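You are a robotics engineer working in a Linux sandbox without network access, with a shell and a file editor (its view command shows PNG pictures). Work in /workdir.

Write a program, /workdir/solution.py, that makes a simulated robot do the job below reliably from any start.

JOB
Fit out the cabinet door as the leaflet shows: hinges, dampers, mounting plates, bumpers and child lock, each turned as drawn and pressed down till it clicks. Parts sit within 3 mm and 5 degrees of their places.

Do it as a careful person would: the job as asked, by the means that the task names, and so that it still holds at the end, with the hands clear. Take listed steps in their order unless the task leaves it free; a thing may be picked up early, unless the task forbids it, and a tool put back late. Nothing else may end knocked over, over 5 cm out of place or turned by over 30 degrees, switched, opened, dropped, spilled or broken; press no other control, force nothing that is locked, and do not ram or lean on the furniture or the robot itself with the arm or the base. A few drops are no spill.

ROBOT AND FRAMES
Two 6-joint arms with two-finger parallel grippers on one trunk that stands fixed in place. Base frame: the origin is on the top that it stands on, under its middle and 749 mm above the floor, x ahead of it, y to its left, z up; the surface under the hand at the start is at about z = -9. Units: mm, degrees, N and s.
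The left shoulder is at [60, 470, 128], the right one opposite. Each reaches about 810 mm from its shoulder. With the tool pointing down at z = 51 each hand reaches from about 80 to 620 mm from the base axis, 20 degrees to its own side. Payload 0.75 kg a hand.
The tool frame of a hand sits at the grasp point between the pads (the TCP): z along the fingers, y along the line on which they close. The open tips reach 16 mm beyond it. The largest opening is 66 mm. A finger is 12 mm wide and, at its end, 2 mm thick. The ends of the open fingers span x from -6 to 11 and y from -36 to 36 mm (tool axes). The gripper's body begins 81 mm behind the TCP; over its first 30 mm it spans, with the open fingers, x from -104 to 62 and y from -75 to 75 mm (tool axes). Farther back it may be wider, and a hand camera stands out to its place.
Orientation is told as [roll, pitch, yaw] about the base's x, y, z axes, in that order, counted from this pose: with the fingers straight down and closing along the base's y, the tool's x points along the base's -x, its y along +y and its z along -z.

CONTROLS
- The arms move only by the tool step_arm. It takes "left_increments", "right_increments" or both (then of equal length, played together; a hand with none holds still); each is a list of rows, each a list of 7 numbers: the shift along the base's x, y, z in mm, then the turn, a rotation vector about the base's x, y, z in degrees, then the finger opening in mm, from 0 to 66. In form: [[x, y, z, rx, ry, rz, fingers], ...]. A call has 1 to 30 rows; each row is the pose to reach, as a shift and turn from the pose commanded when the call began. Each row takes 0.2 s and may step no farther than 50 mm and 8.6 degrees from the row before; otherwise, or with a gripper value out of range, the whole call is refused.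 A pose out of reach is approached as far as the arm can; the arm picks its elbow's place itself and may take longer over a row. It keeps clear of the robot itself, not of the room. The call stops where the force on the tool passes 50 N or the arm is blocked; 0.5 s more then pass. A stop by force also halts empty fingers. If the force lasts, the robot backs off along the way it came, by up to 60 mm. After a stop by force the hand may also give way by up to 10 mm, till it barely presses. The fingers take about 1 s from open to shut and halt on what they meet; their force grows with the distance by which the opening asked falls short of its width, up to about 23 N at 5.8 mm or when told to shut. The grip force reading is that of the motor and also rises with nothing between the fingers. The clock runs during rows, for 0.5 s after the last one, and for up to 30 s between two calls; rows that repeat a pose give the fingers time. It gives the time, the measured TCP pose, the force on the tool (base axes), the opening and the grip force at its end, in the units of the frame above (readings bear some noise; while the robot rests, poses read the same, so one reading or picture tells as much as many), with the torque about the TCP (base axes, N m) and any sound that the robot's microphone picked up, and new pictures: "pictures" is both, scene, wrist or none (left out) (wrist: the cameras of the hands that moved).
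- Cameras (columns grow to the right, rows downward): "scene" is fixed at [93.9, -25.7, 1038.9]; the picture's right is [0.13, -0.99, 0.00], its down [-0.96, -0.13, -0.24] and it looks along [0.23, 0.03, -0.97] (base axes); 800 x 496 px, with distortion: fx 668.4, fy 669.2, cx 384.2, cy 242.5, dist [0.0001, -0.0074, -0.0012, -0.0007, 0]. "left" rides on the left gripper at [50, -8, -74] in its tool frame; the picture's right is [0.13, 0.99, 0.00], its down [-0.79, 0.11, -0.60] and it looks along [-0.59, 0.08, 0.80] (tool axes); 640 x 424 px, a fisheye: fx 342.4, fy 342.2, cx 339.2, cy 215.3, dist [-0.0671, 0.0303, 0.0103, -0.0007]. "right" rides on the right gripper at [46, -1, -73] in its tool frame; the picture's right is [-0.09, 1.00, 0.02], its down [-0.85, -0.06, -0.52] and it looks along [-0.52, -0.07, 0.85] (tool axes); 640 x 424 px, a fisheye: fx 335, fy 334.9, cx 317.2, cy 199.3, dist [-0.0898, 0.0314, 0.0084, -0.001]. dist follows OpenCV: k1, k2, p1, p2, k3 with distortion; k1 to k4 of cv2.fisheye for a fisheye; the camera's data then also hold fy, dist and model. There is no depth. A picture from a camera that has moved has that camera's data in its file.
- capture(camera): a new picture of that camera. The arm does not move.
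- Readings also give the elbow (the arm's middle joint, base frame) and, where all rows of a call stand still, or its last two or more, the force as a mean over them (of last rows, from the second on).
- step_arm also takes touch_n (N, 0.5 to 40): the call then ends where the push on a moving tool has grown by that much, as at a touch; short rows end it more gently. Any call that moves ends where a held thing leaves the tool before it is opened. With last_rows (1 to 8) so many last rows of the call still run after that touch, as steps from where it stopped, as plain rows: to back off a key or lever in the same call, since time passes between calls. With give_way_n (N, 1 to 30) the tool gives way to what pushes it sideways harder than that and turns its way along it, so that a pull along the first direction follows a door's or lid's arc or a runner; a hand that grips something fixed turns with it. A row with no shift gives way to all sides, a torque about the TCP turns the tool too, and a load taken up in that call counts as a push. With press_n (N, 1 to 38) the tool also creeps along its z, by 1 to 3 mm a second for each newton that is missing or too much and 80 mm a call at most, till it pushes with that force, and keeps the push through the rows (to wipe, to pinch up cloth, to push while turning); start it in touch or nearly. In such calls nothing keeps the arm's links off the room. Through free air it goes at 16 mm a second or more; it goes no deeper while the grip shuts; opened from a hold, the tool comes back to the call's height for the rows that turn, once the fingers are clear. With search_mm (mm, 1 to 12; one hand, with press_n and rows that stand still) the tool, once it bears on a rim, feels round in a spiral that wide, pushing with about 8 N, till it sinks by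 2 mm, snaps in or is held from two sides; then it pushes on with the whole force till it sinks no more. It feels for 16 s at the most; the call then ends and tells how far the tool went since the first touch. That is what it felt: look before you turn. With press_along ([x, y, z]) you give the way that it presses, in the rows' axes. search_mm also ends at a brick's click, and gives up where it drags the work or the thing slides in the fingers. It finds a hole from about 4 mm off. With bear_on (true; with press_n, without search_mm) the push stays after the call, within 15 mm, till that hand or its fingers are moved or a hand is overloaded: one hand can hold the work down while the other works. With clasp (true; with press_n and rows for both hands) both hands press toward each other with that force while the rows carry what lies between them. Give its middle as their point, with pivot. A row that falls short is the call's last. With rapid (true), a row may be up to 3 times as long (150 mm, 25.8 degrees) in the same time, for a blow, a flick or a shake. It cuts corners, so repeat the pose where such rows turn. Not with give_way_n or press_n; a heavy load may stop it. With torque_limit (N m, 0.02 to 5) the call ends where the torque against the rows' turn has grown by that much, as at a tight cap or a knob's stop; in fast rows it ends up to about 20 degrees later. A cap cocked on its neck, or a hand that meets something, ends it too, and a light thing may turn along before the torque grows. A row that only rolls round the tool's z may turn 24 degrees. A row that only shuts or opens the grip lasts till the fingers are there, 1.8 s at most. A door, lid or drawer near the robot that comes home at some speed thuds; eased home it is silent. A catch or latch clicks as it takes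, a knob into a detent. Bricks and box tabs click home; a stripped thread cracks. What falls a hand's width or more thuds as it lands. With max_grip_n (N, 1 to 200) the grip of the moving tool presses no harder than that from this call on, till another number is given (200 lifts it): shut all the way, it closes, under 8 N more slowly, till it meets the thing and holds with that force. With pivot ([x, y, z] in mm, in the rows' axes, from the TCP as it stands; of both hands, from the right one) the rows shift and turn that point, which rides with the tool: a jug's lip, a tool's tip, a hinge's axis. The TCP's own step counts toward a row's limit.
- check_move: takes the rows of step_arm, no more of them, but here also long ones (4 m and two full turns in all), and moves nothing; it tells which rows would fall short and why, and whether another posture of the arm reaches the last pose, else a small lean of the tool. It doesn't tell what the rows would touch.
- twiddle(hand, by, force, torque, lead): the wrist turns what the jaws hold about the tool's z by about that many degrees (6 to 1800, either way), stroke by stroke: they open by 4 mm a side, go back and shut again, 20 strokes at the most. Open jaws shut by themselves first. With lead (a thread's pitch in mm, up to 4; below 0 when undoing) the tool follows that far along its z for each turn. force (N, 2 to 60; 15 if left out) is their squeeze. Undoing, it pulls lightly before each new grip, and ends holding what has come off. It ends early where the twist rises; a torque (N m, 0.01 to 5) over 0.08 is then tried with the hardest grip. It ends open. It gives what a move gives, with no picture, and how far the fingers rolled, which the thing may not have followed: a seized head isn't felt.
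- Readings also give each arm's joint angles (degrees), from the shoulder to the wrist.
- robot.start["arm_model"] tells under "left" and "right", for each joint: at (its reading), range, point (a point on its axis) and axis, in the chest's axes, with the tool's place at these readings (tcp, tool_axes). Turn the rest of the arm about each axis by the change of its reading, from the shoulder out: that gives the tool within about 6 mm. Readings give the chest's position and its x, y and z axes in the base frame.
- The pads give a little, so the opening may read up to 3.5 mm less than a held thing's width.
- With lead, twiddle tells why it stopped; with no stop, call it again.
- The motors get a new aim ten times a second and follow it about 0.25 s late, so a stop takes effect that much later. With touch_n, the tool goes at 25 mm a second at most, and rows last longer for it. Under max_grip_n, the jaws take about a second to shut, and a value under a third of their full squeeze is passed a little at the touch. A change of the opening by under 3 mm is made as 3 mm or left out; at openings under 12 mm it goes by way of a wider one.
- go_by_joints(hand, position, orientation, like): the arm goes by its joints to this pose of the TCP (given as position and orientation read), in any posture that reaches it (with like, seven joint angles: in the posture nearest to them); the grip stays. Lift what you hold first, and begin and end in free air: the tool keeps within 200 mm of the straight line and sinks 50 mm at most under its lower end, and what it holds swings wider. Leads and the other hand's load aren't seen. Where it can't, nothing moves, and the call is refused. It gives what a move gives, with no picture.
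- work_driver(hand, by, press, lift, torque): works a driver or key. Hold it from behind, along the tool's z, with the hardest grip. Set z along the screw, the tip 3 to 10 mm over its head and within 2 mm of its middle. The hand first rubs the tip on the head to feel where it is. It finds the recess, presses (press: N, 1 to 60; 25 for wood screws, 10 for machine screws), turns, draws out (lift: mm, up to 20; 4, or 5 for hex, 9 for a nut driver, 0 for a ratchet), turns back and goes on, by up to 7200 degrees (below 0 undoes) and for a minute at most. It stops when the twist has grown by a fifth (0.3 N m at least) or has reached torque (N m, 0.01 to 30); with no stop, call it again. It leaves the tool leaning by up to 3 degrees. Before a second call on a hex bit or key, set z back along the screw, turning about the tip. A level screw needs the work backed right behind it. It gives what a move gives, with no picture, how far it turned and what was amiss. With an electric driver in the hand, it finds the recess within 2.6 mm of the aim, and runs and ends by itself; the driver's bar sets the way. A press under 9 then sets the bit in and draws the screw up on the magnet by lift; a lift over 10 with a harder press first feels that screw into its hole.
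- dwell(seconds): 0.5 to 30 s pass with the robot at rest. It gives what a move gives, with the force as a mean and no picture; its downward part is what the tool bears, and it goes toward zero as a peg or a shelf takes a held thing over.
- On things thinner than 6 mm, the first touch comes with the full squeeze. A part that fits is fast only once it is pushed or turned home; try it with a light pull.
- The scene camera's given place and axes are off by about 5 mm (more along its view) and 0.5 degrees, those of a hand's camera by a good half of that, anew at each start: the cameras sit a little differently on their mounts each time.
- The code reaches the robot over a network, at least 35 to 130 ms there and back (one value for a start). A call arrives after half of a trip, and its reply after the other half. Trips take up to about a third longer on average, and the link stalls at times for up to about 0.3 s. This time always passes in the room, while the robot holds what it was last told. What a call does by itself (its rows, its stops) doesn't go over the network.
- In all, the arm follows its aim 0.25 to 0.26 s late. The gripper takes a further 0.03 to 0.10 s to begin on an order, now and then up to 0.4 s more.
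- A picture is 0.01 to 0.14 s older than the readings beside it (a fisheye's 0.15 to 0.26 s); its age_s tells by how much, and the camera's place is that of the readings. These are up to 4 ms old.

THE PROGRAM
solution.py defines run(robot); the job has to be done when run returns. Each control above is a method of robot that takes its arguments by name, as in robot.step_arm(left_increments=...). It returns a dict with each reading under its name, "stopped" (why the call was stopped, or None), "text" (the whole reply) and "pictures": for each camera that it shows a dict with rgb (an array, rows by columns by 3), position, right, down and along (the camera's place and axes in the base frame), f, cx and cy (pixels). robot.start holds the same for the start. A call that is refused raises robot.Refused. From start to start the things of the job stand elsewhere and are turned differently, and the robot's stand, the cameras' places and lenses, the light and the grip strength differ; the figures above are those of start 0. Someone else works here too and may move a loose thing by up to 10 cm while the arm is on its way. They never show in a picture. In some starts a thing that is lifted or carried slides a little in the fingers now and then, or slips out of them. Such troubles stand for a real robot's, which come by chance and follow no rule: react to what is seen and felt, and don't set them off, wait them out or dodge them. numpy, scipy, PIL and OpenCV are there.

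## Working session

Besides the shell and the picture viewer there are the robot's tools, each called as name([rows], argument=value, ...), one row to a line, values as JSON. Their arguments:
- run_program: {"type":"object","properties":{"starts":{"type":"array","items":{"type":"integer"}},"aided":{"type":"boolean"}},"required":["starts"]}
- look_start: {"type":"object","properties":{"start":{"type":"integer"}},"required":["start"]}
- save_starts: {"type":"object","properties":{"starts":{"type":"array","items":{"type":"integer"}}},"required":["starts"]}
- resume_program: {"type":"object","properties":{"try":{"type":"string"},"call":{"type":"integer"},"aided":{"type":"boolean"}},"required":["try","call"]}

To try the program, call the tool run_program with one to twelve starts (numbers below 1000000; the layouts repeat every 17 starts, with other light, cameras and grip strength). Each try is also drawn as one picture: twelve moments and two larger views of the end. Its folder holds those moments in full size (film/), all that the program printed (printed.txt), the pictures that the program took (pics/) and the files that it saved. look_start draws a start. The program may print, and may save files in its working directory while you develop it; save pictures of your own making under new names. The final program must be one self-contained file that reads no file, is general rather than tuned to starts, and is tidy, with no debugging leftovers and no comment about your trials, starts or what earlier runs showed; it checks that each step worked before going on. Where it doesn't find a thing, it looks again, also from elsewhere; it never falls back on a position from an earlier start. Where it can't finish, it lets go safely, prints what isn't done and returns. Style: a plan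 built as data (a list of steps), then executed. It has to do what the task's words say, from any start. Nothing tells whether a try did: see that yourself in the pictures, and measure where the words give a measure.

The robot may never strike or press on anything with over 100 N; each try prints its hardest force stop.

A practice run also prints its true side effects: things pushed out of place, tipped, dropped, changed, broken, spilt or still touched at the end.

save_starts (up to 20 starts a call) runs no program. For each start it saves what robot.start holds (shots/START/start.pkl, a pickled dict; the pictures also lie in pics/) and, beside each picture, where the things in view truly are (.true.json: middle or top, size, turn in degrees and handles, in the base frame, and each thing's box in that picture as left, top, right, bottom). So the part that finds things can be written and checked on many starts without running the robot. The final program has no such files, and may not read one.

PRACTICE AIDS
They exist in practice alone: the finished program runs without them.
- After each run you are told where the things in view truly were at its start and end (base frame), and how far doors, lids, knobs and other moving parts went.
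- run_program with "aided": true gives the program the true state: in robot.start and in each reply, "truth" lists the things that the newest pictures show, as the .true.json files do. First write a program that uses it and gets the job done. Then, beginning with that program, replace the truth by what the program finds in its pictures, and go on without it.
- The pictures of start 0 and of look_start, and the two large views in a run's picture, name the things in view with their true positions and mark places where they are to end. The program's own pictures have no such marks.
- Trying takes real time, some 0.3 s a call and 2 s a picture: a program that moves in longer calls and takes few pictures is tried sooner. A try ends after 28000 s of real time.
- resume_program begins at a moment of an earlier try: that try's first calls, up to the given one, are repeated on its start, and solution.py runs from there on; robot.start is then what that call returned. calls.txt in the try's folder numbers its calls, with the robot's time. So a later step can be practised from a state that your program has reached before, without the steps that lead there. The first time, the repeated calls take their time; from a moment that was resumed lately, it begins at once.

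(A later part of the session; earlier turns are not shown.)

```bash
cd /workdir && ls && wc -l src/* && cat build.sh
```

```text
build.sh
dev
exp
lg
pics
runs
shots
solution.py
src
start0
tmp
    86 src/10_geometry.py
   175 src/20_solids.py
   148 src/30_models.py
   157 src/40_vision.py
   154 src/50_kinematics.py
   140 src/60_arm.py
   205 src/70_world.py
   121 src/72_calibrate.py
   115 src/74_survey.py
   259 src/76_parts.py
   290 src/80_planner.py
   188 src/84_handling.py
   177 src/90_job.py
  2215 total
#!/bin/bash
# build.sh        -> final (lines ending in #D stripped);  build.sh dev -> with debug lines
cd /workdir
if [ -n "$1" ]; then cat src/*.py exp/debug.py > solution.py; else cat src/*.py | grep -v '#D$' > solution.py; fi
python3 -c "exec(open('/workdir/solution.py').read())" && wc -l solution.py
```

```bash
cd /workdir && cat src/50_kinematics.py src/60_arm.py
```

```text
# ---------------------------------------------------------------- arm model and its calibration

SIDES = {"left": -1.0, "right": 1.0}
TOOL_DOWN = np.diag([-1.0, 1.0, -1.0])


def read_tool(reply, side):
    rotation = Rotation.from_euler("xyz", reply[side + "_orientation"], degrees=True).as_matrix()
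    return pose(rotation @ TOOL_DOWN, reply[side + "_position"])


class Linkage:
    """The six joints of one arm (degrees), with the elbow up and the wrist bent downward."""

    UPPER, FORE, HAND, SPAN, CRANK = 305.9, 300.0, 199.8, 600.2, 11.3
    LOW = np.array([-100, -45, 27, -125, 14, -168.0])
    HIGH = np.array([120, 66, 166, 125, 119, 168.0])

    def __init__(self, side):
        self.sign = SIDES[side]
        self.shoulder = np.array([60, -470 * self.sign, 128.0])

    def chain(self, q):
        """The tool's pose, and a point and the direction of each joint's axis."""
        waist = turn(Z, self.sign * q[0])
        elbow = self.shoulder + waist @ turn(Y, q[1] + self.CRANK)[:, 2] * self.UPPER
        forearm = waist @ turn(Y, q[1] + q[2]) @ turn(Z, self.sign * q[3])
        wrist = elbow + forearm[:, 2] * self.FORE
        hand = forearm @ turn(Y, q[4]) @ turn(Z, self.sign * q[5])
        points = [self.shoulder, self.shoulder, elbow, wrist, wrist, wrist]
        axes = [self.sign * Z, waist[:, 1], waist[:, 1], self.sign * forearm[:, 2], forearm[:, 1], self.sign * hand[:, 2]]
        return pose(hand, wrist + hand[:, 2] * self.HAND), np.array(points), np.array(axes)

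    def tool(self, q):
        return self.chain(q)[0]

    def jacobian(self, q, point=(0, 0, 0)):
        """Millimetres and degrees that a point of the tool moves for a degree of each joint."""
        T, points, axes = self.chain(q)
        return np.c_[np.radians(np.cross(axes, apply(T, point) - points)), axes].T

    def joints(self, T, longest=UPPER + FORE - 1e-6):
        """The posture for a pose of the tool, or for each of a stack of poses."""
        x, y, z = (T[..., :3, 3] - T[..., :3, 2] * self.HAND - self.shoulder).T
        reach = np.clip(np.sqrt(x * x + y * y + z * z), 50, longest)
        bend = np.arccos((reach ** 2 - self.UPPER ** 2 - self.FORE ** 2) / (2 * self.UPPER * self.FORE))
        lift = np.arccos((reach ** 2 + self.UPPER ** 2 - self.FORE ** 2) / (2 * self.UPPER * reach))
        waist, upper = np.arctan2(y, x), np.arctan2(np.hypot(x, y), z) - lift
        hand = Rotation.from_euler("ZY", np.stack([waist, upper + bend], -1)).inv().as_matrix() @ T[..., :3, :3]
        roll, spin = np.arctan2(hand[..., 1, 2], hand[..., 0, 2]), np.arctan2(hand[..., 2, 1], -hand[..., 2, 0])
        pitch = np.arccos(np.clip(hand[..., 2, 2], -1, 1))
        angles = np.stack([self.sign * waist, upper, bend, self.sign * roll, pitch, self.sign * spin], -1)
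        return np.degrees(angles) + [0, -self.CRANK, self.CRANK, 0, 0, 0]

    def margin(self, q):
        """Degrees left to the nearest limit."""
        return np.minimum(q - self.LOW, self.HIGH - q).min(-1)


@dataclass
class Sighting:
    """A slab's pose in a hand camera, measured at one posture and assumed scale."""
    side: str
    joints: np.ndarray
    slab: str
    relative: np.ndarray
    scale: float
    information: np.ndarray
    linear: tuple = None


class Calibration:
    """Least-squares estimate of the arms' errors, the things' scale and the slabs' places on the table."""

    def __init__(self, start):
        self.blocks, self.sightings = {}, []
        self.values, self.expected, self.spreads = np.zeros((3, 0))
        self.linkages = {side: Linkage(side) for side in SIDES}
        self.mounts = {}
        for side in SIDES:
            picture = start["pictures"][side]
            axes = Rotation.from_matrix(np.array([picture[k] for k in ("right", "down", "along")]).T).as_matrix()
            self.mounts[side] = inverse(read_tool(start, side)) @ pose(axes, picture["position"])
            self.declare(side + " joints", np.zeros(6), [1.5, 1.5, 1.5, 3, 3, 4])
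            self.declare(side + " stand", np.zeros(5), [4, 4, 2, 0.006, 0.006])
            self.declare(side + " mount", np.zeros(6), [0.2, 0.2, 0.4, 0.002, 0.002, 0.001])
        self.declare("table", [-5], [15])
        self.declare("scale", [1], [0.06])

    def declare(self, name, expected, spreads):
        self.blocks[name] = np.arange(len(expected)) + len(self.values)
        self.values = np.r_[self.values, expected]
        self.expected = np.r_[self.expected, expected]
        self.spreads = np.r_[self.spreads, spreads]

    def __getitem__(self, name):
        return self.values[self.blocks[name]]

    def stand(self, side):
        shoulder, error = self.linkages[side].shoulder, self[side + " stand"]
        return nudged(pose(None, shoulder), np.r_[error, 0]) @ pose(None, -shoulder)

    def tool(self, side, joints):
        """The tool's true pose at these joint readings."""
        return self.stand(side) @ self.linkages[side].tool(joints + self[side + " joints"])

    def joints(self, side, T):
        """The joint readings that put the tool truly at T."""
        return self.linkages[side].joints(inverse(self.stand(side)) @ T) - self[side + " joints"]

    def mount(self, side):
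        return nudged(np.eye(4), self[side + " mount"]) @ self.mounts[side]

    def slab(self, name):
        x, y, yaw = self[name]
        return pose(turn(Z, yaw), (x, y, self["table"][0]))

    def _error(self, sighting):
        camera = self.tool(sighting.side, sighting.joints) @ self.mount(sighting.side)
        seen = pose(sighting.relative[:3, :3], sighting.relative[:3, 3] * self["scale"][0] / sighting.scale)
        return offset_of(self.slab(sighting.slab), camera @ seen)

    def _linearise(self, sighting):
        names = [sighting.side + end for end in (" joints", " stand", " mount")] + ["table", "scale", sighting.slab]
        index = np.concatenate([self.blocks[name] for name in names])
        error, columns = self._error(sighting), []
        for i in index:
            self.values[i] += 1e-4
            columns.append((self._error(sighting) - error) / 1e-4)
            self.values[i] -= 1e-4
        slopes = np.array(columns).T
        sighting.linear = index, slopes, error - slopes @ self.values[index]

    def add(self, side, joints, slab, camera, fit, scale):
        noise = np.linalg.inv(stiffness(0.25, 0.08, inverse(fit.pose) @ camera))
        information = fit.information @ np.linalg.inv(np.eye(6) + noise @ fit.information)
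        self.sightings.append(Sighting(side, joints, slab, inverse(camera) @ fit.pose, scale, information))
        early = sum(s.side == side for s in self.sightings) <= 12
        for robust in (False, True, True):
            for sighting in self.sightings[0 if early else -1:]:
                self._linearise(sighting)
            self._solve(robust)

    def _solve(self, robust):
        matrix, vector = np.diag(self.spreads ** -2), self.expected * self.spreads ** -2
        for sighting in self.sightings:
            index, slopes, constant = sighting.linear
            error = slopes @ self.values[index] + constant
            weighted = slopes.T @ sighting.information / (1 + robust * (error @ sighting.information @ error) / 20)
            matrix[np.ix_(index, index)] += weighted @ slopes
            vector[index] -= weighted @ constant
        self.values = np.linalg.solve(matrix, vector)


# ---------------------------------------------------------------- moving an arm

class Trouble(Exception):
    """A step did not go as planned."""


class Arm:
    """One arm, moved by its true pose; its soft joints are led by their sag and friction."""

    GAINS = np.radians([43, 265, 227, 78, 37, 10.4]) * 1000      # N mm per degree

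    def __init__(self, robot, side):
        self.robot, self.side, self.calibration = robot, side, None
        self.linkage = Linkage(side)
        self.reply = robot.start
        self.aim = read_tool(robot.start, side)
        self.opening = 66.0
        self.load, self.grasp = None, None
        self.halted, self.clicks, self.pops = False, 0, []
        self.ways = np.ones(6)
        self.learnt = {1: np.zeros(6), -1: np.zeros(6)}

    @property
    def joints(self):
        return self.linkage.joints(read_tool(self.reply, self.side))

    @property
    def tool(self):
        return self.pose_at(self.joints)

    @property
    def gap(self):
        return self.reply[self.side + "_finger_gap"]

    @property
    def force(self):
        return np.array(self.reply[self.side + "_wrist_force"])

    def solve(self, T):
        return self.calibration.joints(self.side, T)

    def pose_at(self, q):
        return self.calibration.tool(self.side, q)

    def raised(self, q, height):
        """The posture with the tool that much higher, drawn in where the arm is too short for it."""
        T = shifted(self.linkage.tool(q), height * Z)
        return np.clip(self.linkage.joints(T, self.linkage.SPAN), self.linkage.LOW, self.linkage.HIGH)

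    def anchor(self):
        """Makes the commanded pose known, by commanding one outright just above the present one."""
        self.aim = shifted(read_tool(self.reply, self.side), 12 * Z)
        orientation = Rotation.from_matrix(self.aim[:3, :3] @ TOOL_DOWN).as_euler("xyz", degrees=True)
        self.reply = self.robot.go_by_joints(hand=self.side, position=self.aim[:3, 3].tolist(),
                                             orientation=orientation.tolist(),
                                             like=self.reply[self.side + "_joint angles"])
        self.halted = False

    def take(self, reply):
        """Takes over a call's readings; counts the clicks of parts going home and notes where one came out."""
        self.reply = reply
        heard = " ".join(line for line in reply["text"].splitlines() if line.startswith("heard"))
        self.clicks += "snap" in heard
        self.pops += [apply(self.tool, TIP)] * ("pop" in heard)

    def settle(self):
        """Lets the arm's swinging die down."""
        for _ in range(5):
            before = self.tool
            self.take(self.robot.dwell(seconds=0.5))
            if apart(before, self.tool)[0] < 0.6:
                return

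    def lead(self, q, ways):
        """Degrees by which each joint's command has to lead it while it moves that way."""
        T, points, axes = self.linkage.chain(q)
        weights = [(1, 8, points[1:3].mean(0)), (2, 10, points[2:4].mean(0)), (4, 8, apply(T, -110 * Z))]
        load = sum((np.arange(6) <= last) * weight * (np.cross(centre - points, -Z) * axes).sum(1) / 1000
                   for last, weight, centre in weights)
        sag = load * [0, 0.145, 0.145, 0.65, 0.55, 0]
        friction = abs(load) * [0, 0.065, 0.05, 0, 0, 0] + [0.24, 0.2, 0.17, 0.06, 0.08, 0.2]
        return ways * friction - sag + np.where(ways > 0, self.learnt[1], self.learnt[-1])

    def send(self, aims):
        """Commands a row for each of these joint aims."""
        poses = [self.linkage.tool(np.clip(q, self.linkage.LOW - 6, self.linkage.HIGH + 6)) for q in aims]
        for first in range(0, len(poses), 30):
            batch = poses[first:first + 30]
            rows = [np.r_[T[:3, 3] - self.aim[:3, 3], np.degrees(rotvec(T[:3, :3] @ self.aim[:3, :3].T)),
                          self.opening].tolist() for T in batch]
            self.take(self.robot.step_arm(**{self.side + "_increments": rows}))
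            self.aim = batch[-1]
            if self.reply["stopped"]:
                self.aim, self.halted = read_tool(self.reply, self.side), True
                raise Trouble(f"the {self.side} arm stopped: {self.reply['stopped']}")

    def between(self, start, end, mm=40, degrees=7):
        """Evenly spaced postures after start, up to end, in steps that a row may take."""
        for count in itertools.count(1):
            steps = np.linspace(start, end, count + 1)
            poses = [self.linkage.tool(q) for q in steps]
            if all(np.less(apart(a, b), (mm, degrees)).all() for a, b in zip(poses, poses[1:])):
                return list(steps[1:])

    def follow(self, postures, mm=40, learn=False):
        """Moves through these postures; what it misses the last one by can improve the lead."""
        aims, before = [self.linkage.joints(self.aim)], self.joints
        for q in postures:
            moving = abs(q - before) > 0.03
            self.ways = np.where(moving, np.sign(q - before), self.ways)
            aims += self.between(aims[-1], q + self.lead(q, self.ways), mm)
            before = q
        self.send(aims[1:] + aims[-1:] * learn)
        for way, learnt in self.learnt.items():
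            learnt += (learn & moving & (self.ways == way)) * 0.4 * np.clip(before - self.joints, -0.4, 0.4)

    def slide(self, T, mm=12):
        """Moves the tool along a straight line."""
        start, step = self.tool, offset_of(T, self.tool)
        count = 1 + int(np.linalg.norm(step[:3]) / mm)
        self.follow([self.solve(nudged(start, step * (i + 1) / count)) for i in range(count)], 25)

    def creep(self, tools):
        """Moves through poses a few millimetres apart, getting more exact with each."""
        for T in tools:
            self.follow([self.solve(T)], 10, learn=True)

    def push(self, T, force=0.0, point=TIP):
        """Comes down to a pose, where a point of the tool is to push down with that force."""
        q = self.solve(T)
        rate = self.solve(shifted(T, -Z)) - q
        self.ways = np.where(abs(rate) > 0.02, np.sign(rate), self.ways)
        strain = np.degrees(-force * self.linkage.jacobian(q, point)[2]) / self.GAINS
        self.send(self.between(self.linkage.joints(self.aim), q + self.lead(q, self.ways) + strain, 3))

    def grip(self, opening):
        self.opening = float(np.clip(opening, 0, 66))
        self.send([self.linkage.joints(self.aim)] * 3)
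```

```bash
cd /workdir && cat src/80_planner.py
```

```text
# ---------------------------------------------------------------- choosing grasps and places to set parts down

@dataclass
class Handling:
    """How a kind of part is handled, in its own frame and at nominal size."""
    depth: float        # how far it sinks into its seat
    top: tuple          # where it is pressed home
    pinches: list       # closing axis, place of the fingertips, width and cost
    stands: list        # upward direction and cost on a level face


HANDLING = {
    "hinge": Handling(11, (0, 9, 66),
                      [(X, (0, 11, 46), 17.8, 0), (X, (0, 11, 30), 17.8, 0.2), (Y, (0, 12.65, 48), 19.3, 4)],
                      [(Z, 0), ((0, 0.94, -0.33), 0.5), ((0, -0.98, 0.19), 0.5)]),
    "damper": Handling(7.4, (0, 0, 19.2),
                       [(X, (0, 0, 9), 23.8, 0), (Y, (0, 1.78, 13), 21.45, 2), (Z, (0, 2, 5.9), 26.6, 1)],
                       [(Z, 0.7), (Y, 0), ((0, -0.95, 0.3), 0), (-Y, 0.5), (X, 0), (-X, 0), (-Z, 0)]),
    "plate": Handling(44.3, (0, 0, 52),
                      [(Y, (0, 0, 46), 7.4, 0), (X, (0, 0, 46), 10.7, 0.3), (X, (0, 0, 14), 10.7, 1)],
                      [(Y, 2), ((0, -0.79, -0.61), 2), ((0, -0.91, 0.41), 2), (Z, 5)]),
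    "bumper": Handling(8, (0, 0, 9),
                       [(X, (0, 0, 4.5), 13.8, 0), (X, (0, 0, 2.5), 13.8, 0.5), (X, (0, 0, -4.5), 4.9, 2), (Z, (0, 0, 0.5), 17, 4)],
                       [(Y, 1), (-Z, 0), (Z, 20)]),
    "lock": Handling(10, (0, 0, 40),
                     [(X, (0, 0, 8), 46, 0), (Y, (0, 0, 7), 26, 0)],
                     [(Y, 0), (-Y, 0), (X, 1.5), (-X, 1.5), (Z, 5)]),
}
PLAYS = {7.0: 0.0, 4.5: 0.3, 2.5: 1.0}  # room on each side of a part between the open fingers, and its cost
RETREAT = 32.0


@dataclass(eq=False)
class Grasp:
    pose: np.ndarray    # the tool in the part's frame
    width: float
    cost: float = 0.0
    rough: bool = False     # good enough to carry the part, but not to fit it


@dataclass(eq=False)
class Place:
    """A pose for a part; in a hole of a slab it has a depth."""
    pose: np.ndarray
    cost: float = 0.0
    depth: float = 0.0
    slab: Thing = None
    final: bool = False

    @property
    def release(self):
        """The pose from which the part finds the rest of the way by itself."""
        return shifted(self.pose, (self.depth > 0) * (1 + self.depth / 7) * Z)

    def tracker(self):
        """A function that gives the pose, wherever its slab is seen later on."""
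        if self.slab is None:
            return lambda: self.pose
        relative = inverse(self.slab.pose) @ self.pose
        return lambda: self.slab.pose @ relative


@dataclass
class Hold:
    """The hand of an arm on a part at one place."""
    arm: Arm
    grasp: Grasp
    place: Place
    opening: float
    cost: float

    @property
    def tool(self):
        return self.place.release @ self.grasp.pose


def backed(T, distance):
    return T @ pose(None, -distance * Z)


@functools.cache
def grasps(kind, scale):
    """The ways to pinch a part without touching it elsewhere."""
    cloud, result = nominal_shape(kind).cloud[:, :3] * scale, []
    for axis, point, width, cost in HANDLING[kind].pinches:
        for closing, degrees in itertools.product((axis, -axis), range(0, 360, 10)):
            along = turn(axis, degrees) @ np.roll(axis, 1)
            T = pose(np.c_[np.cross(closing, along), closing, along], np.multiply(point, scale) + along) @ pose(None, -TIP)
            swept = np.vstack([apply(inverse(backed(T, distance)), cloud) for distance in range(0, 30, 3)])
            if finger_screen(round(width * scale + 4)).distance(swept).min() > 1:
                result.append(Grasp(T, width * scale, cost))
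    return result


def rough_grasps(world, part):
    """For many attitudes of the hand, the pinch with the most room that holds a part just as it lies."""
    steps = np.arange(-part.shape.radius - 6, part.shape.radius + 6, 1.25)
    plane = np.dstack(np.meshgrid(steps, steps)) @ [X, Z]
    tips = hand_cloud(0)[hand_cloud(0)[:, 2] > -20] - np.r_[TIP, 0]
    result = []
    for yaw, roll, pitch in itertools.product(range(0, 360, 15), (-22, 0, 22), (-20, 0, 20)):
        T = inverse(part.pose) @ pose(turn(Z, yaw) @ turn(X, roll) @ turn(Y, pitch) @ TOOL_DOWN, part.centre)
        sides = [1e5 - part.shape.cast(eye, unit(apply(T, plane).reshape(-1, 3) - eye))[0] for eye in apply(T, [1e5 * Y, -1e5 * Y])]
        sides = np.maximum(sides, -99).reshape(2, *plane.shape[:2])
        front, back, thickness = (cv2.dilate(layer, np.ones((16, 7)), anchor=(3, 15)) for layer in (*sides, sum(sides)))
        width = front + back
        slope, skew = width - cv2.erode(width, np.ones((3, 3))), 1 - thickness / width
        costs = 2 + 1.5 * slope + 15 * skew + np.linalg.norm(plane, axis=2) / 20
        cells = np.flatnonzero((width > 4) & (width < 54) & (slope < 1.6) & (skew < 0.2))
        options = []
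        for cell in cells[::1 + len(cells) // 20]:
            middle = plane.reshape(-1, 3)[cell] + (front - back).flat[cell] / 2 * Y
            options.append(Grasp(T @ pose(None, middle - TIP), width.flat[cell], costs.flat[cell], True))
        if options:
            clouds = [placed(tips + np.sign(tips[:, 1:2]) * [0, g.width / 2 + 2.5, 0, 0], part.pose @ g.pose @ pose(None, TIP))
                      for g in options]
            room = world.gaps(np.vstack(clouds)).reshape(len(options), -1).min(1)
            result.append(options[np.argmin(tightness(room) + [g.cost for g in options])])
    return result


def variants(kind, place):
    """The place in all the turns that look the same."""
    turns = range(0, 360, 15) if kind == "bumper" else [0]
    return [replace(place, pose=place.pose @ pose(turn(Z, degrees))) for degrees in turns]


def free_spots(world):
    """Level, empty spots on the table and the slabs, each with its free radius."""
    chart = Chart((90, -540), (560, 540))
    heights = world.floor(chart.places)
    free = cv2.morphologyEx(heights, cv2.MORPH_GRADIENT, np.ones((3, 3))) < 0.5
    free &= (chart.places[..., 0] > 180) | (abs(chart.places[..., 1]) < 350)
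    for thing in world.things:
        free &= ~chart.over(thing, 6) | (thing in world.slabs.values())
        for hole in thing.shape.holes:
            free &= np.linalg.norm(chart.places - apply(thing.pose, hole.centre)[:2], axis=2) > hole.radius - 5
    room = cv2.distanceTransform(np.pad(free, 1).astype(np.uint8), cv2.DIST_L2, 5)[1:-1, 1:-1] * chart.CELL
    merits, spots = np.minimum(room, 55) - np.linalg.norm(chart.places - world.door.centre[:2], axis=2) / 100, []
    while len(spots) < 16 and merits.max() > 22:
        cell = np.unravel_index(merits.argmax(), merits.shape)
        spots.append((np.r_[chart.places[cell], heights[cell]], room[cell]))
        merits[np.linalg.norm(chart.places - chart.places[cell], axis=2) < 95] = 0
    return spots


def resting_places(world, kind):
    """Where a part can be set down to be taken anew: on a free spot, or in its holder on a board."""
    shape, handling, places = world.shapes[kind], HANDLING[kind], []
    for (spot, room), (up, cost), yaw in itertools.product(free_spots(world), handling.stands, range(0, 360, 30)):
        if room > shape.radius + 5:
            rotation = turn(Z, yaw) @ resting(up)
            T = pose(rotation, np.r_[(spot - rotation @ shape.centre)[:2], spot[2] - (shape.corners @ rotation[2]).min()])
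            places.append(Place(T, cost + 20 / (room - shape.radius) + abs(spot[1]) / 500))
    for board in world.slabs.values():
        for T in HOLDERS.get((board.kind, kind), []):
            T = board.pose @ pose(T[:3, :3], T[:3, 3] * world.scale)
            if all(part.gaps(placed(shape.cloud, T)).min() > 8 for part in world.parts):
                places += variants(kind, Place(T, 3, min(handling.depth, 12) * world.scale, board))
    return places


def posture_cost(arm, tools, depths):
    """The cost of each of these tool poses by its tilt and by how near to its limits the arm comes on the way."""
    lifted = tools + (depths + 20)[:, None, None] * np.outer(np.eye(4)[2], np.eye(4)[3])
    margin = np.min([arm.linkage.margin(arm.solve(T)) for T in (tools, lifted, backed(tools, RETREAT))], axis=0)
    sight = unit(TIP - arm.calibration.mounts[arm.side][:3, 3])
    tilt, slant = (np.arccos(np.clip(-tools[:, 2, :3] @ way, -1, 1)) for way in (Z, sight))
    return np.where(margin > 0.5, 1.2 * tilt ** 2 + (0.3 + 0.7 * (depths > 0)) * slant ** 2 + 4 / (2 + abs(margin)), np.inf)


def tightness(clearance):
    """The cost of passing a thing so closely."""
    return np.where(clearance > -1.2, np.maximum(2 - clearance / 2, 0) ** 2, np.inf)


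def hand_room(world, gap, tools):
    """The least distance between the things and the hand at these poses."""
    least = world.clearance(np.vstack([placed(hand_cloud(round(gap)), T) for T in tools]))
    points = np.vstack([apply(thing.pose, thing.shape.cloud[:, :3]) for thing in world.things])
    points = np.vstack([apply(inverse(T), points) for T in tools])
    points = points[np.linalg.norm(points + 15 * Z, axis=1) < 45 + gap / 2]
    return min([least, *finger_screen(round(gap)).distance(points)])


def rate(world, arm, grasp, place):
    """A hold's cost: the open hand comes and goes along its fingers, the shut one straight up and down."""
    T = place.release @ grasp.pose
    shut = hand_room(world, grasp.width, [shifted(T, height * Z) for height in (8, 20, 40, 70)])
    way = [T, backed(T, RETREAT / 2), *(shifted(backed(T, RETREAT), height * Z) for height in (0, 25, 55))]
    best = Hold(arm, grasp, place, 66, np.inf)
    for play, cost in PLAYS.items() if grasp.width else [(0, 0)]:
        if cost + tightness(shut) < best.cost:
            opening = min(grasp.width + 2 * play, 66)
            cost += tightness(min(shut, hand_room(world, opening, way)))
            best = min(best, Hold(arm, grasp, place, opening, cost), key=lambda hold: hold.cost)
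    best.cost += 0.7 * sum(np.less(apart(T, failed), (15, 14)).all() for failed in world.failures) ** 2
    best.cost += grasp.cost / 2 + posture_cost(arm, T[None], np.array([place.depth]))[0]
    return best


def hopeful_costs(world, places, hands):
    """The least that each hand, an arm and a grasp, can cost at each place."""
    poses, depths = np.array([place.release for place in places]), np.array([place.depth for place in places])
    floors = np.where([place.cost > 0 for place in places], world.floor(poses[:, :3, 3]), world.table)
    costs = np.full((len(places), len(hands)), np.inf)
    for column, (arm, grasp) in enumerate(hands):
        tools = poses @ grasp.pose
        rows, cloud = np.flatnonzero((tools[:, 2, 2] < -0.57) & ~(grasp.rough & (depths > 0))), hand_cloud(round(grasp.width + 5))
        if len(rows):
            lowest = (tools[rows, 2, :3] @ cloud[:, :3].T - cloud[:, 3]).min(1) + tools[rows, 2, 3]
            costs[rows, column] = posture_cost(arm, tools[rows], depths[rows]) + tightness(lowest - floors[rows]) + grasp.cost / 2
    return costs


def cheapest_moves(costs, tolls, starts, ends):
    """The cheapest chain of moves (row, column, row) from a start to an end; each stop on the way has a toll."""
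    to_go = np.where(ends, 0, np.inf)
    for _ in range(7):
        onward = (costs + to_go[:, None]).min(0)
        to_go = np.where(ends, 0, (costs + onward).min(1) + tolls)
    row = (costs[:starts] + onward).min(1).argmin()
    moves = []
    while not ends[row] and (costs[row] + onward).min() < np.inf:
        column = (costs[row] + onward).argmin()
        moves.append((row, column, row := (costs[:, column] + to_go).argmin()))
    return moves


def plan_moves(world, part, seat, extra=(), holder=None):
    """The moves, each a hold to take the part and one to set it down, that bring a part to its seat."""
    hands = [(arm, grasp) for arm in world.arms for grasp in (*grasps(part.kind, world.scale), *extra)]
    starts = variants(part.kind, Place(part.pose))
    places = starts + variants(part.kind, seat) + resting_places(world, part.kind)
    if holder:
        hands.append((holder, replace(holder.grasp, pose=inverse(part.pose))))
    costs, holds = hopeful_costs(world, places, hands), {}
    if holder:
        costs[:len(starts)] = np.inf
        costs[0, -1], holds[0, len(hands) - 1] = 0, None
    tolls = np.array([3 + place.cost if place.cost else np.inf for place in places])
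    ends = np.array([place.final for place in places])
    while moves := cheapest_moves(costs, tolls, len(starts), ends):
        unrated = {(row, column) for start, column, end in moves for row in (start, end)} - set(holds)
        if not unrated:
            break
        for row, column in unrated:
            holds[row, column] = rate(world, *hands[column], places[row])
            costs[row, column] = holds[row, column].cost
    return [(holds[start, column], holds[end, column]) for start, column, end in moves]


def plan_pick(world, part, seat):
    """The hold to take a part with, on its way to a seat."""
    with world.without(part):
        moves = plan_moves(world, part, seat)
        if not moves or moves[0][0].cost > 4:
            moves = plan_moves(world, part, seat, rough_grasps(world, part))
    if not moves:
        raise Trouble(f"there is no way to bring the {part.kind} to its seat")
    say("plan", describe(moves))  #D
    return moves[0][0]


def plan_release(world, arm, seat):
    """The hold to set an arm's load down with, in its seat or on the way there."""
    moves = plan_moves(world, arm.load, seat, holder=arm)
    if not moves:
        raise Trouble(f"there is no place for the {arm.load.kind}")
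    say("release", describe(moves))  #D
    return moves[0][1]


def plan_press(world, part, seat):
    """The hold that sets the edge of the shut fingertips level on the top of a part."""
    top, holds = apply(seat.pose, np.multiply(HANDLING[part.kind].top, world.scale)), []
    with world.without(part):
        for arm, lean, swing, spin in itertools.product(world.arms, (0, 10, 20, 30, 38), range(-90, 91, 30), (-90, 90)):
            x, y, _ = top - arm.linkage.shoulder
            rotation = turn(Z, np.degrees(np.arctan2(y, x)) + swing) @ turn(Y, -lean) @ turn(Z, spin) @ TOOL_DOWN
            edge = TIP - 1.7 * np.sign(rotation[2, 1].round(3)) * Y
            T = pose(rotation, top - rotation @ edge)
            if arm.linkage.margin(arm.solve(T)) > 0:
                holds.append(rate(world, arm, Grasp(inverse(seat.pose) @ T, 0, lean / 15), replace(seat, depth=0)))
    best = min(holds, key=lambda hold: hold.cost, default=None)
    if best is None or best.cost == np.inf:
        raise Trouble(f"the {part.kind} is out of reach")
    return best
```

```bash
cd /workdir && cat src/84_handling.py src/90_job.py
```

```text
# ---------------------------------------------------------------- taking, setting down and pressing parts

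def check_grip(arm):
    if arm.gap < max(arm.grasp.width * (0.5 if arm.grasp.rough else 0.9) - 2.5, 1.5):
        kind, arm.load = arm.load.kind, None
        raise Trouble(f"the {kind} has slipped out of the {arm.side} hand")


def check_load(world, arm, view):
    """Finds how the load sits between the fingers, across the line of sight."""
    check_grip(arm)
    load, sight = arm.load, unit(TIP - apply(inverse(view.tool), view.eye))
    T, across = view.tool @ load.pose, unit(np.cross(Y, sight))
    pinch = inverse(load.pose) @ pose(np.c_[across, np.cross(sight, across), sight], TIP)
    views = [view.varied(screens=view.screens[:1] + [(part.shape, part.pose, 1.5) for part in world.parts])]
    still = fit_shape(load.shape, T, views, stiffness(0.03, 0.1, pinch), (2,))
    loose = stiffness((3, 1, 0.1), 8, pinch) if arm.grasp.rough else stiffness((3, 0.5, 0.1), (0.7, 5, 1), pinch)
    fits = [fit_shape(load.shape, T @ pinch @ pose(turn(Y, degrees), mm * X) @ inverse(pinch), views, loose, (8, 5, 3, 2))
            for degrees in (0, -10, 10) for mm in (0, -3.5, 3.5)]
    fit = max([still] + fits, key=lambda fit: fit.merit + 2 * (fit is still) - apart(fit.pose, T)[1] / 3)
    say("load", "%.2f/%d" % (still.score, still.merit), "%.2f/%d" % (fit.score, fit.merit), "still" if fit is still else degs(offset_of(fit.pose @ pinch, T @ pinch)), "gap", arm.gap)  #D
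    keep("load", [view], world, kind=load.kind, pose=fit.pose, before=T)  #D
    if still.support - still.merit < 8:
        return
    if fit.merit > 0:
        load.pose = inverse(view.tool) @ fit.pose
        if np.greater(apart(fit.pose @ pinch, T @ pinch), (4, 6)).any():
            raise Trouble(f"the {load.kind} has slid in the fingers")
    elif not arm.grasp.rough:
        arm.grasp.rough = True
        raise Trouble(f"the {load.kind} sits askew in the fingers")


def approach(world, arm, aim):
    """Brings the tool to the pose that aim() gives, checking from above and from there that all is as it was."""
    for height in (world.CRUISE, 0):
        q = world.aloft(arm, arm.solve(aim()), height)
        if not height or arm.pose_at(q)[2, 3] > aim()[2, 3] + 15:
            world.travel(arm, q)
            view = world.look(arm)
            watch(world, [view])
            if arm.load:
                check_load(world, arm, view)
    return view


def withdraw(arm, opening):
    arm.grip(opening)
    arm.slide(backed(arm.tool, RETREAT), 8)


def pick(world, hold, part):
    """Takes a part and lifts it clear."""
    arm, grasp = hold.arm, replace(hold.grasp, pose=inverse(part.pose) @ hold.tool)
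    arm.opening = hold.opening
    view = approach(world, arm, lambda: backed(part.pose @ grasp.pose, RETREAT))
    upright = pose(part.pose[:3, :3].T, part.shape.centre)
    fit = fit_shape(part.shape, part.pose, [world.screened(view, part)], stiffness((0.5, 0.5, 0.05), (0.3, 0.3, 1), upright), (5, 3, 2))
    say("pick", "%.2f/%d" % (fit.score, fit.merit), degs(offset_of(fit.pose @ upright, part.pose @ upright)))  #D
    keep("pick", [view], world, kind=part.kind, pose=fit.pose)  #D
    if fit.merit < -4:
        raise Trouble(f"the {part.kind} has been moved")
    if fit.merit > 3:
        part.pose = fit.pose
    arm.creep(backed(part.pose @ grasp.pose, distance) for distance in (26, 21, 16, 11, 7, 3.5, 0))
    say("  at", degs(offset_of(arm.tool @ pose(None, TIP), part.pose @ grasp.pose @ pose(None, TIP))), arm.force)  #D
    arm.grip(0)
    say("  shut", degs(offset_of(arm.tool @ pose(None, TIP), part.pose @ grasp.pose @ pose(None, TIP))), arm.force, "gap %.1f/%.1f" % (arm.gap, grasp.width))  #D
    world.parts.remove(part)
    if arm.gap < 1.5:
        world.searched.append(part.centre)
        withdraw(arm, hold.opening)
        raise Trouble(f"the fingers missed the {part.kind}")
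    miss = offset_of(arm.tool, part.pose @ grasp.pose) * [1, 0, 1, 0, 1, 0]
    arm.load = Thing(part.kind, part.shape, inverse(nudged(grasp.pose, miss)))
    arm.grasp = replace(grasp, width=arm.gap + 1, rough=grasp.rough or not -4 < arm.gap - grasp.width < 2)
    arm.slide(shifted(arm.tool, 35 * Z), 5)


def load_offset(arm, goal):
    return (arm.tool @ arm.load.pose - goal)[:3, 3]


def over(arm, goal, height):
    """The tool's pose with the load that high over a goal."""
    return shifted(goal, height * Z) @ inverse(arm.load.pose)


def touch_down(arm, goal, heights):
    """Lowers the load through these heights over a goal till something bears it; returns the height that it has then."""
    for height in heights:
        arm.push(over(arm, goal, height))
        if load_offset(arm, goal)[2] > height + 2.8:
            break
    return load_offset(arm, goal)[2]


def gauge(world, arm, mouth, depth):
    """Touches the load down beside its hole, which tells how far along the line of sight it sits."""
    beside = shifted(mouth, 3.5 * mouth[:3, 0])
    arm.creep(over(arm, beside, height) for height in (14, 10, 7, 4))
    height = touch_down(arm, beside, np.arange(1.5, -10, -2))
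    sight = unit(mouth[:3, 3] - depth * Z - apply(arm.tool, world.calibration.mount(arm.side)[:3, 3]))
    say("  gauge", load_offset(arm, beside), "sight %.2f" % sight[2], arm.force)  #D
    arm.load.pose = shifted(arm.load.pose, -height * (sight / min(sight[2], -0.5) * [1, 1, 0] + Z) @ arm.tool[:3, :3])
    arm.slide(shifted(arm.tool, 10 * Z))
    if abs(height) > 7:
        raise Trouble(f"the {arm.load.kind} does not meet the rim of its hole")


def drive(arm, goal, depth):
    """Pushes the load, which has entered its hole, as far as it goes gently; returns whether that is far enough."""
    force, clicks, height = 2, arm.clicks, load_offset(arm, goal)[2]
    while force < 11 and arm.clicks == clicks and height > 0.5:
        arm.push(over(arm, goal, max(height - depth / 5, 0)), force, arm.load.pose[:3, 3])
        before, height = height, load_offset(arm, goal)[2]
        force += 4 * (before - height < 1)
        note("%d:%.1f" % (force, height))  #D
        if height < 2.2:
            break
    return arm.clicks > clicks or -2.5 < height < 0.55 * depth


def insert(world, arm, goal, depth):
    """Taps the load down wherever its hole is likeliest to be, until it goes in."""
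    mouth = shifted(goal, depth * Z)
    gauge(world, arm, mouth, depth)
    offsets = np.array([(x, y, 0) for x in np.arange(-4, 4.1, 0.25) for y in np.arange(-4, 4.1, 0.25)])
    odds = (1 + (offsets ** 2).sum(1) / 2) ** -2.5

    def catch(offset):
        return 0.9 * np.exp(-(np.linalg.norm((offsets - offset)[:, :2], axis=1) / 0.85) ** 4)

    for _ in range(12):
        offset = max(offsets, key=lambda offset: odds @ catch(offset))
        aim = shifted(mouth, offset)
        arm.creep(over(arm, aim, height) for height in (7.5, 5, 3, 1.2))
        height = touch_down(arm, aim, (-1.5, -4.5))
        odds *= 1 - catch(load_offset(arm, mouth))
        say("  tap", offset[:2], load_offset(arm, mouth), degs(offset_of(arm.tool @ arm.load.pose, mouth))[3:], arm.force)  #D
        if height < -1.2 and drive(arm, shifted(goal, load_offset(arm, goal) * [1, 1, 0]), depth):
            return
        arm.slide(shifted(arm.tool, (10 - load_offset(arm, mouth)[2]) * Z), 6)
        check_grip(arm)
    raise Trouble(f"the {arm.load.kind} does not go in")


def set_down(world, hold):
    """Puts the load in its place and lets go of it."""
    arm, place, clicks = hold.arm, hold.place, hold.arm.clicks
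    goal = place.tracker()
    approach(world, arm, lambda: over(arm, goal(), place.depth + 18))
    if place.depth:
        insert(world, arm, goal(), place.depth)
    else:
        arm.creep(over(arm, goal(), height) for height in (13, 9, 5))
        touch_down(arm, goal(), np.arange(2, -16, -2))
    say("  down", load_offset(arm, goal()), arm.force, "clicks", arm.clicks - clicks)  #D
    arm.push(arm.tool)
    home = place.final and arm.clicks > clicks
    world.parts.append(Thing(arm.load.kind, arm.load.shape, goal() if home else arm.tool @ arm.load.pose, home))
    arm.load = None
    withdraw(arm, hold.opening)


def press(world, hold, part):
    """Presses a part down with the shut fingertips, ever harder, till it clicks or proves to be home already."""
    arm, seat, clicks = hold.arm, hold.place.tracker(), hold.arm.clicks
    arm.opening = 0.0
    approach(world, arm, lambda: shifted(seat(), 25 * Z) @ hold.grasp.pose)
    home, proud = seat() @ hold.grasp.pose, np.clip(part.pose[2, 3] - seat()[2, 3], 1, None)
    arm.creep(shifted(home, (proud + height) * Z) for height in (15, 11, 7, 4, 1.5))
    part.presses += 1
    for force in range(2, 39, 4):
        arm.push(shifted(home, proud * Z), force)
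        proud = min(proud, arm.tool[2, 3] - home[2, 3])
        note("%d:%.1f" % (force, arm.tool[2, 3] - home[2, 3]))  #D
        if arm.clicks > clicks or proud < -3:
            break
    part.clicked = arm.clicks > clicks or -1.5 < proud < 0.3
    say("press", arm.side, "tilt %d" % angle(home[:3, 2], -Z), (arm.tool - home)[:3, 3], arm.force, "clicks", arm.clicks - clicks)  #D
    part.pose = seat() if part.clicked else part.pose
    arm.push(shifted(home, max(proud, 0) * Z))
    arm.slide(shifted(home, 25 * Z), 8)
    if not part.clicked:
        raise Trouble(f"the {part.kind} does not click")


# ---------------------------------------------------------------- the job

def seat_of(world, kind, index):
    T = world.door.pose @ pose(None, np.multiply(SEATS[kind][index], world.scale))
    return Place(T, 0, HANDLING[kind].depth * world.scale, world.door, True)


def sits(part, seat, height):
    """Whether a part stands in a seat, turned as it should be and at most that much too high."""
    offset = (part.pose - seat.pose)[:3, 3]
    degrees = angle(part.pose[:3, 2], Z) if part.kind == "bumper" else apart(part.pose, seat.pose)[1]
    return np.linalg.norm(offset[:2]) < 2.5 and -2.5 < offset[2] < height and degrees < 9


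def choose_part(world, kind, index):
    """The part for a seat, such that the ways of all parts of its kind are short."""
    seats = [seat_of(world, kind, i).pose[:3, 3] for i in range(COUNTS[kind])]
    parts = [part for part in world.parts if part.kind == kind]

    def effort(order):
        ways = [np.linalg.norm(part.pose[:3, 3] - seat) for part, seat in zip(order, seats) if part]
        return sum(way ** 2 - 1e6 * (way < 8) for way in ways)

    return min(itertools.permutations(parts + [None] * (len(seats) - len(parts))), key=effort)[index]


def obstacle(world, part, seat):
    """A loose part that lies too near a seat, if any."""
    cloud = placed(part.shape.cloud, seat.pose)
    return next((other for other in world.parts if other is not part and not other.clicked and other.gaps(cloud).min() < 6), None)


def get_bearings(world):
    """Calibrates both arms on the door, and finds the leaflet, the boards and the parts."""
    world.forget()
    for arm in world.arms:
        arm.anchor()
    for arm in world.arms[::-1]:
        world.park(arm)
    slanted = [view for arm in world.arms for view in calibrate(world, arm)]
    slanted = list(map(world.posed, slanted))
    verify_calibration(world, slanted)
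    world.fixtures.append(find_leaflet(world, slanted))
    views = [view for arm in world.arms[::-1] for view in overflight(world, arm)]
    watch(world, views)
    find_boards(world, views)
    for view in views:
        resight(world, world.posed(view))
    world.surveys += 1
    say("bearings", "scale %.3f" % world.scale, world.door.centre.round(), len(world.slabs), len(world.calibration.sightings))  #D
    keep("survey", views, world)  #D
    seek_parts(world, list(map(world.posed, views)))
    store(world)  #D


def has_bearings(world):
    return world.surveys > 0


def attempt(world, action, hold, *details):
    """Acts with a hold; if that goes wrong, the hold counts as worse from then on."""
    world.failures.append(hold.tool)
    action(world, hold, *details)
    world.failures.pop()


def put_aside(world, arm):
    """Sets an arm's load down on a free spot."""
    arm.grasp.rough = True
    check_load(world, arm, world.look(arm))
    attempt(world, set_down, plan_release(world, arm, seat_of(world, arm.load.kind, -1)))


def fit_part(world, kind, index):
    """Does whatever is next to get a part into this seat."""
    if arm := next((arm for arm in world.arms if arm.load), None):
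        if arm.load.kind != kind:
            return put_aside(world, arm)
        check_load(world, arm, world.look(arm))
        return attempt(world, set_down, plan_release(world, arm, seat_of(world, kind, index)))
    if not choose_part(world, kind, index):
        survey(world)
    if not (part := choose_part(world, kind, index)):
        raise Trouble(f"no {kind} is to be seen")
    if not (part := examine(world, part.centre, part)):
        raise Trouble(f"the {kind} is not where it was")
    seat = seat_of(world, kind, index)
    if sits(part, seat, 0.7 * seat.depth) and part.presses < 2:
        return attempt(world, press, plan_press(world, part, seat), part)
    if (other := obstacle(world, part, seat)) and (other := examine(world, other.centre, other)):
        hold = plan_pick(world, other, seat_of(world, other.kind, -1))
        attempt(world, pick, hold, other)
        return put_aside(world, hold.arm)
    return attempt(world, pick, plan_pick(world, part, seat_of(world, kind, index)), part)


def is_fitted(world, kind, index):
    return any(part.kind == kind and part.clicked and sits(part, seat_of(world, kind, index), 1) for part in world.parts)


def clear_hands(world):
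    for arm in world.arms:
        if arm.load:
            put_aside(world, arm)
    if world.working:
        world.park(world.working)


def hands_are_clear(world):
    return not world.working and not any(arm.load for arm in world.arms)


def recover(world):
    """Frees an arm that was stopped, and brings what is known of the things up to date."""
    for arm in world.arms:
        if arm.halted:
            arm.follow([arm.raised(arm.joints, height) for height in (15, 30, 45)], 10)
            arm.anchor()
        for place, part in itertools.product(arm.pops, world.parts):
            if np.linalg.norm(part.centre - place) < 80:
                part.clicked, part.presses = False, 0
        arm.pops.clear()
    if world.stale and has_bearings(world):
        survey(world)


@dataclass(frozen=True)
class Step:
    """A step of the job: work does whatever is next for it, done tells whether it holds."""
    name: str
    work: Callable
    done: Callable
    details: tuple = ()


PLAN = [
    Step("find the door and its parts", get_bearings, has_bearings),
    Step("fit the first hinge", fit_part, is_fitted, ("hinge", 0)),
    Step("fit the second hinge", fit_part, is_fitted, ("hinge", 1)),
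    Step("fit the first damper", fit_part, is_fitted, ("damper", 0)),
    Step("fit the second damper", fit_part, is_fitted, ("damper", 1)),
    Step("fit the first mounting plate", fit_part, is_fitted, ("plate", 0)),
    Step("fit the second mounting plate", fit_part, is_fitted, ("plate", 1)),
    Step("fit the first bumper", fit_part, is_fitted, ("bumper", 0)),
    Step("fit the second bumper", fit_part, is_fitted, ("bumper", 1)),
    Step("fit the child lock", fit_part, is_fitted, ("lock", 0)),
]
FINISH = [Step("let go and take the hands clear", clear_hands, hands_are_clear)]
PATIENCE, SETBACK = 60, 3       # the tries that a step may use up, and how many more a trouble counts for


def execute(world, plan):
    """Works at the first step that does not hold, as long as there is one; returns those that had to be left."""
    tries = collections.Counter()
    while (left := [step for step in plan if not step.done(world, *step.details)]) and tries[left[0]] < PATIENCE:
        step = left[0]
        tries[step] or say("=====", step.name)  #D
        tries[step] += 1
        try:
            recover(world)
            step.work(world, *step.details)
        except (Trouble, world.robot.Refused, ValueError) as trouble:
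            tries[step] += SETBACK
            print(f"{step.name}: {trouble}")
            troubled(trouble)  #D
    return left


def run(robot):
    robot = spy(robot)  #D
    world = World(robot)
    restore(world)  #D
    left = execute(world, PLAN) + execute(world, FINISH)
    say("END", len(left))  #D
    print("Not done: " + "; ".join(step.name for step in left) if left else "The door is fitted out.")
```

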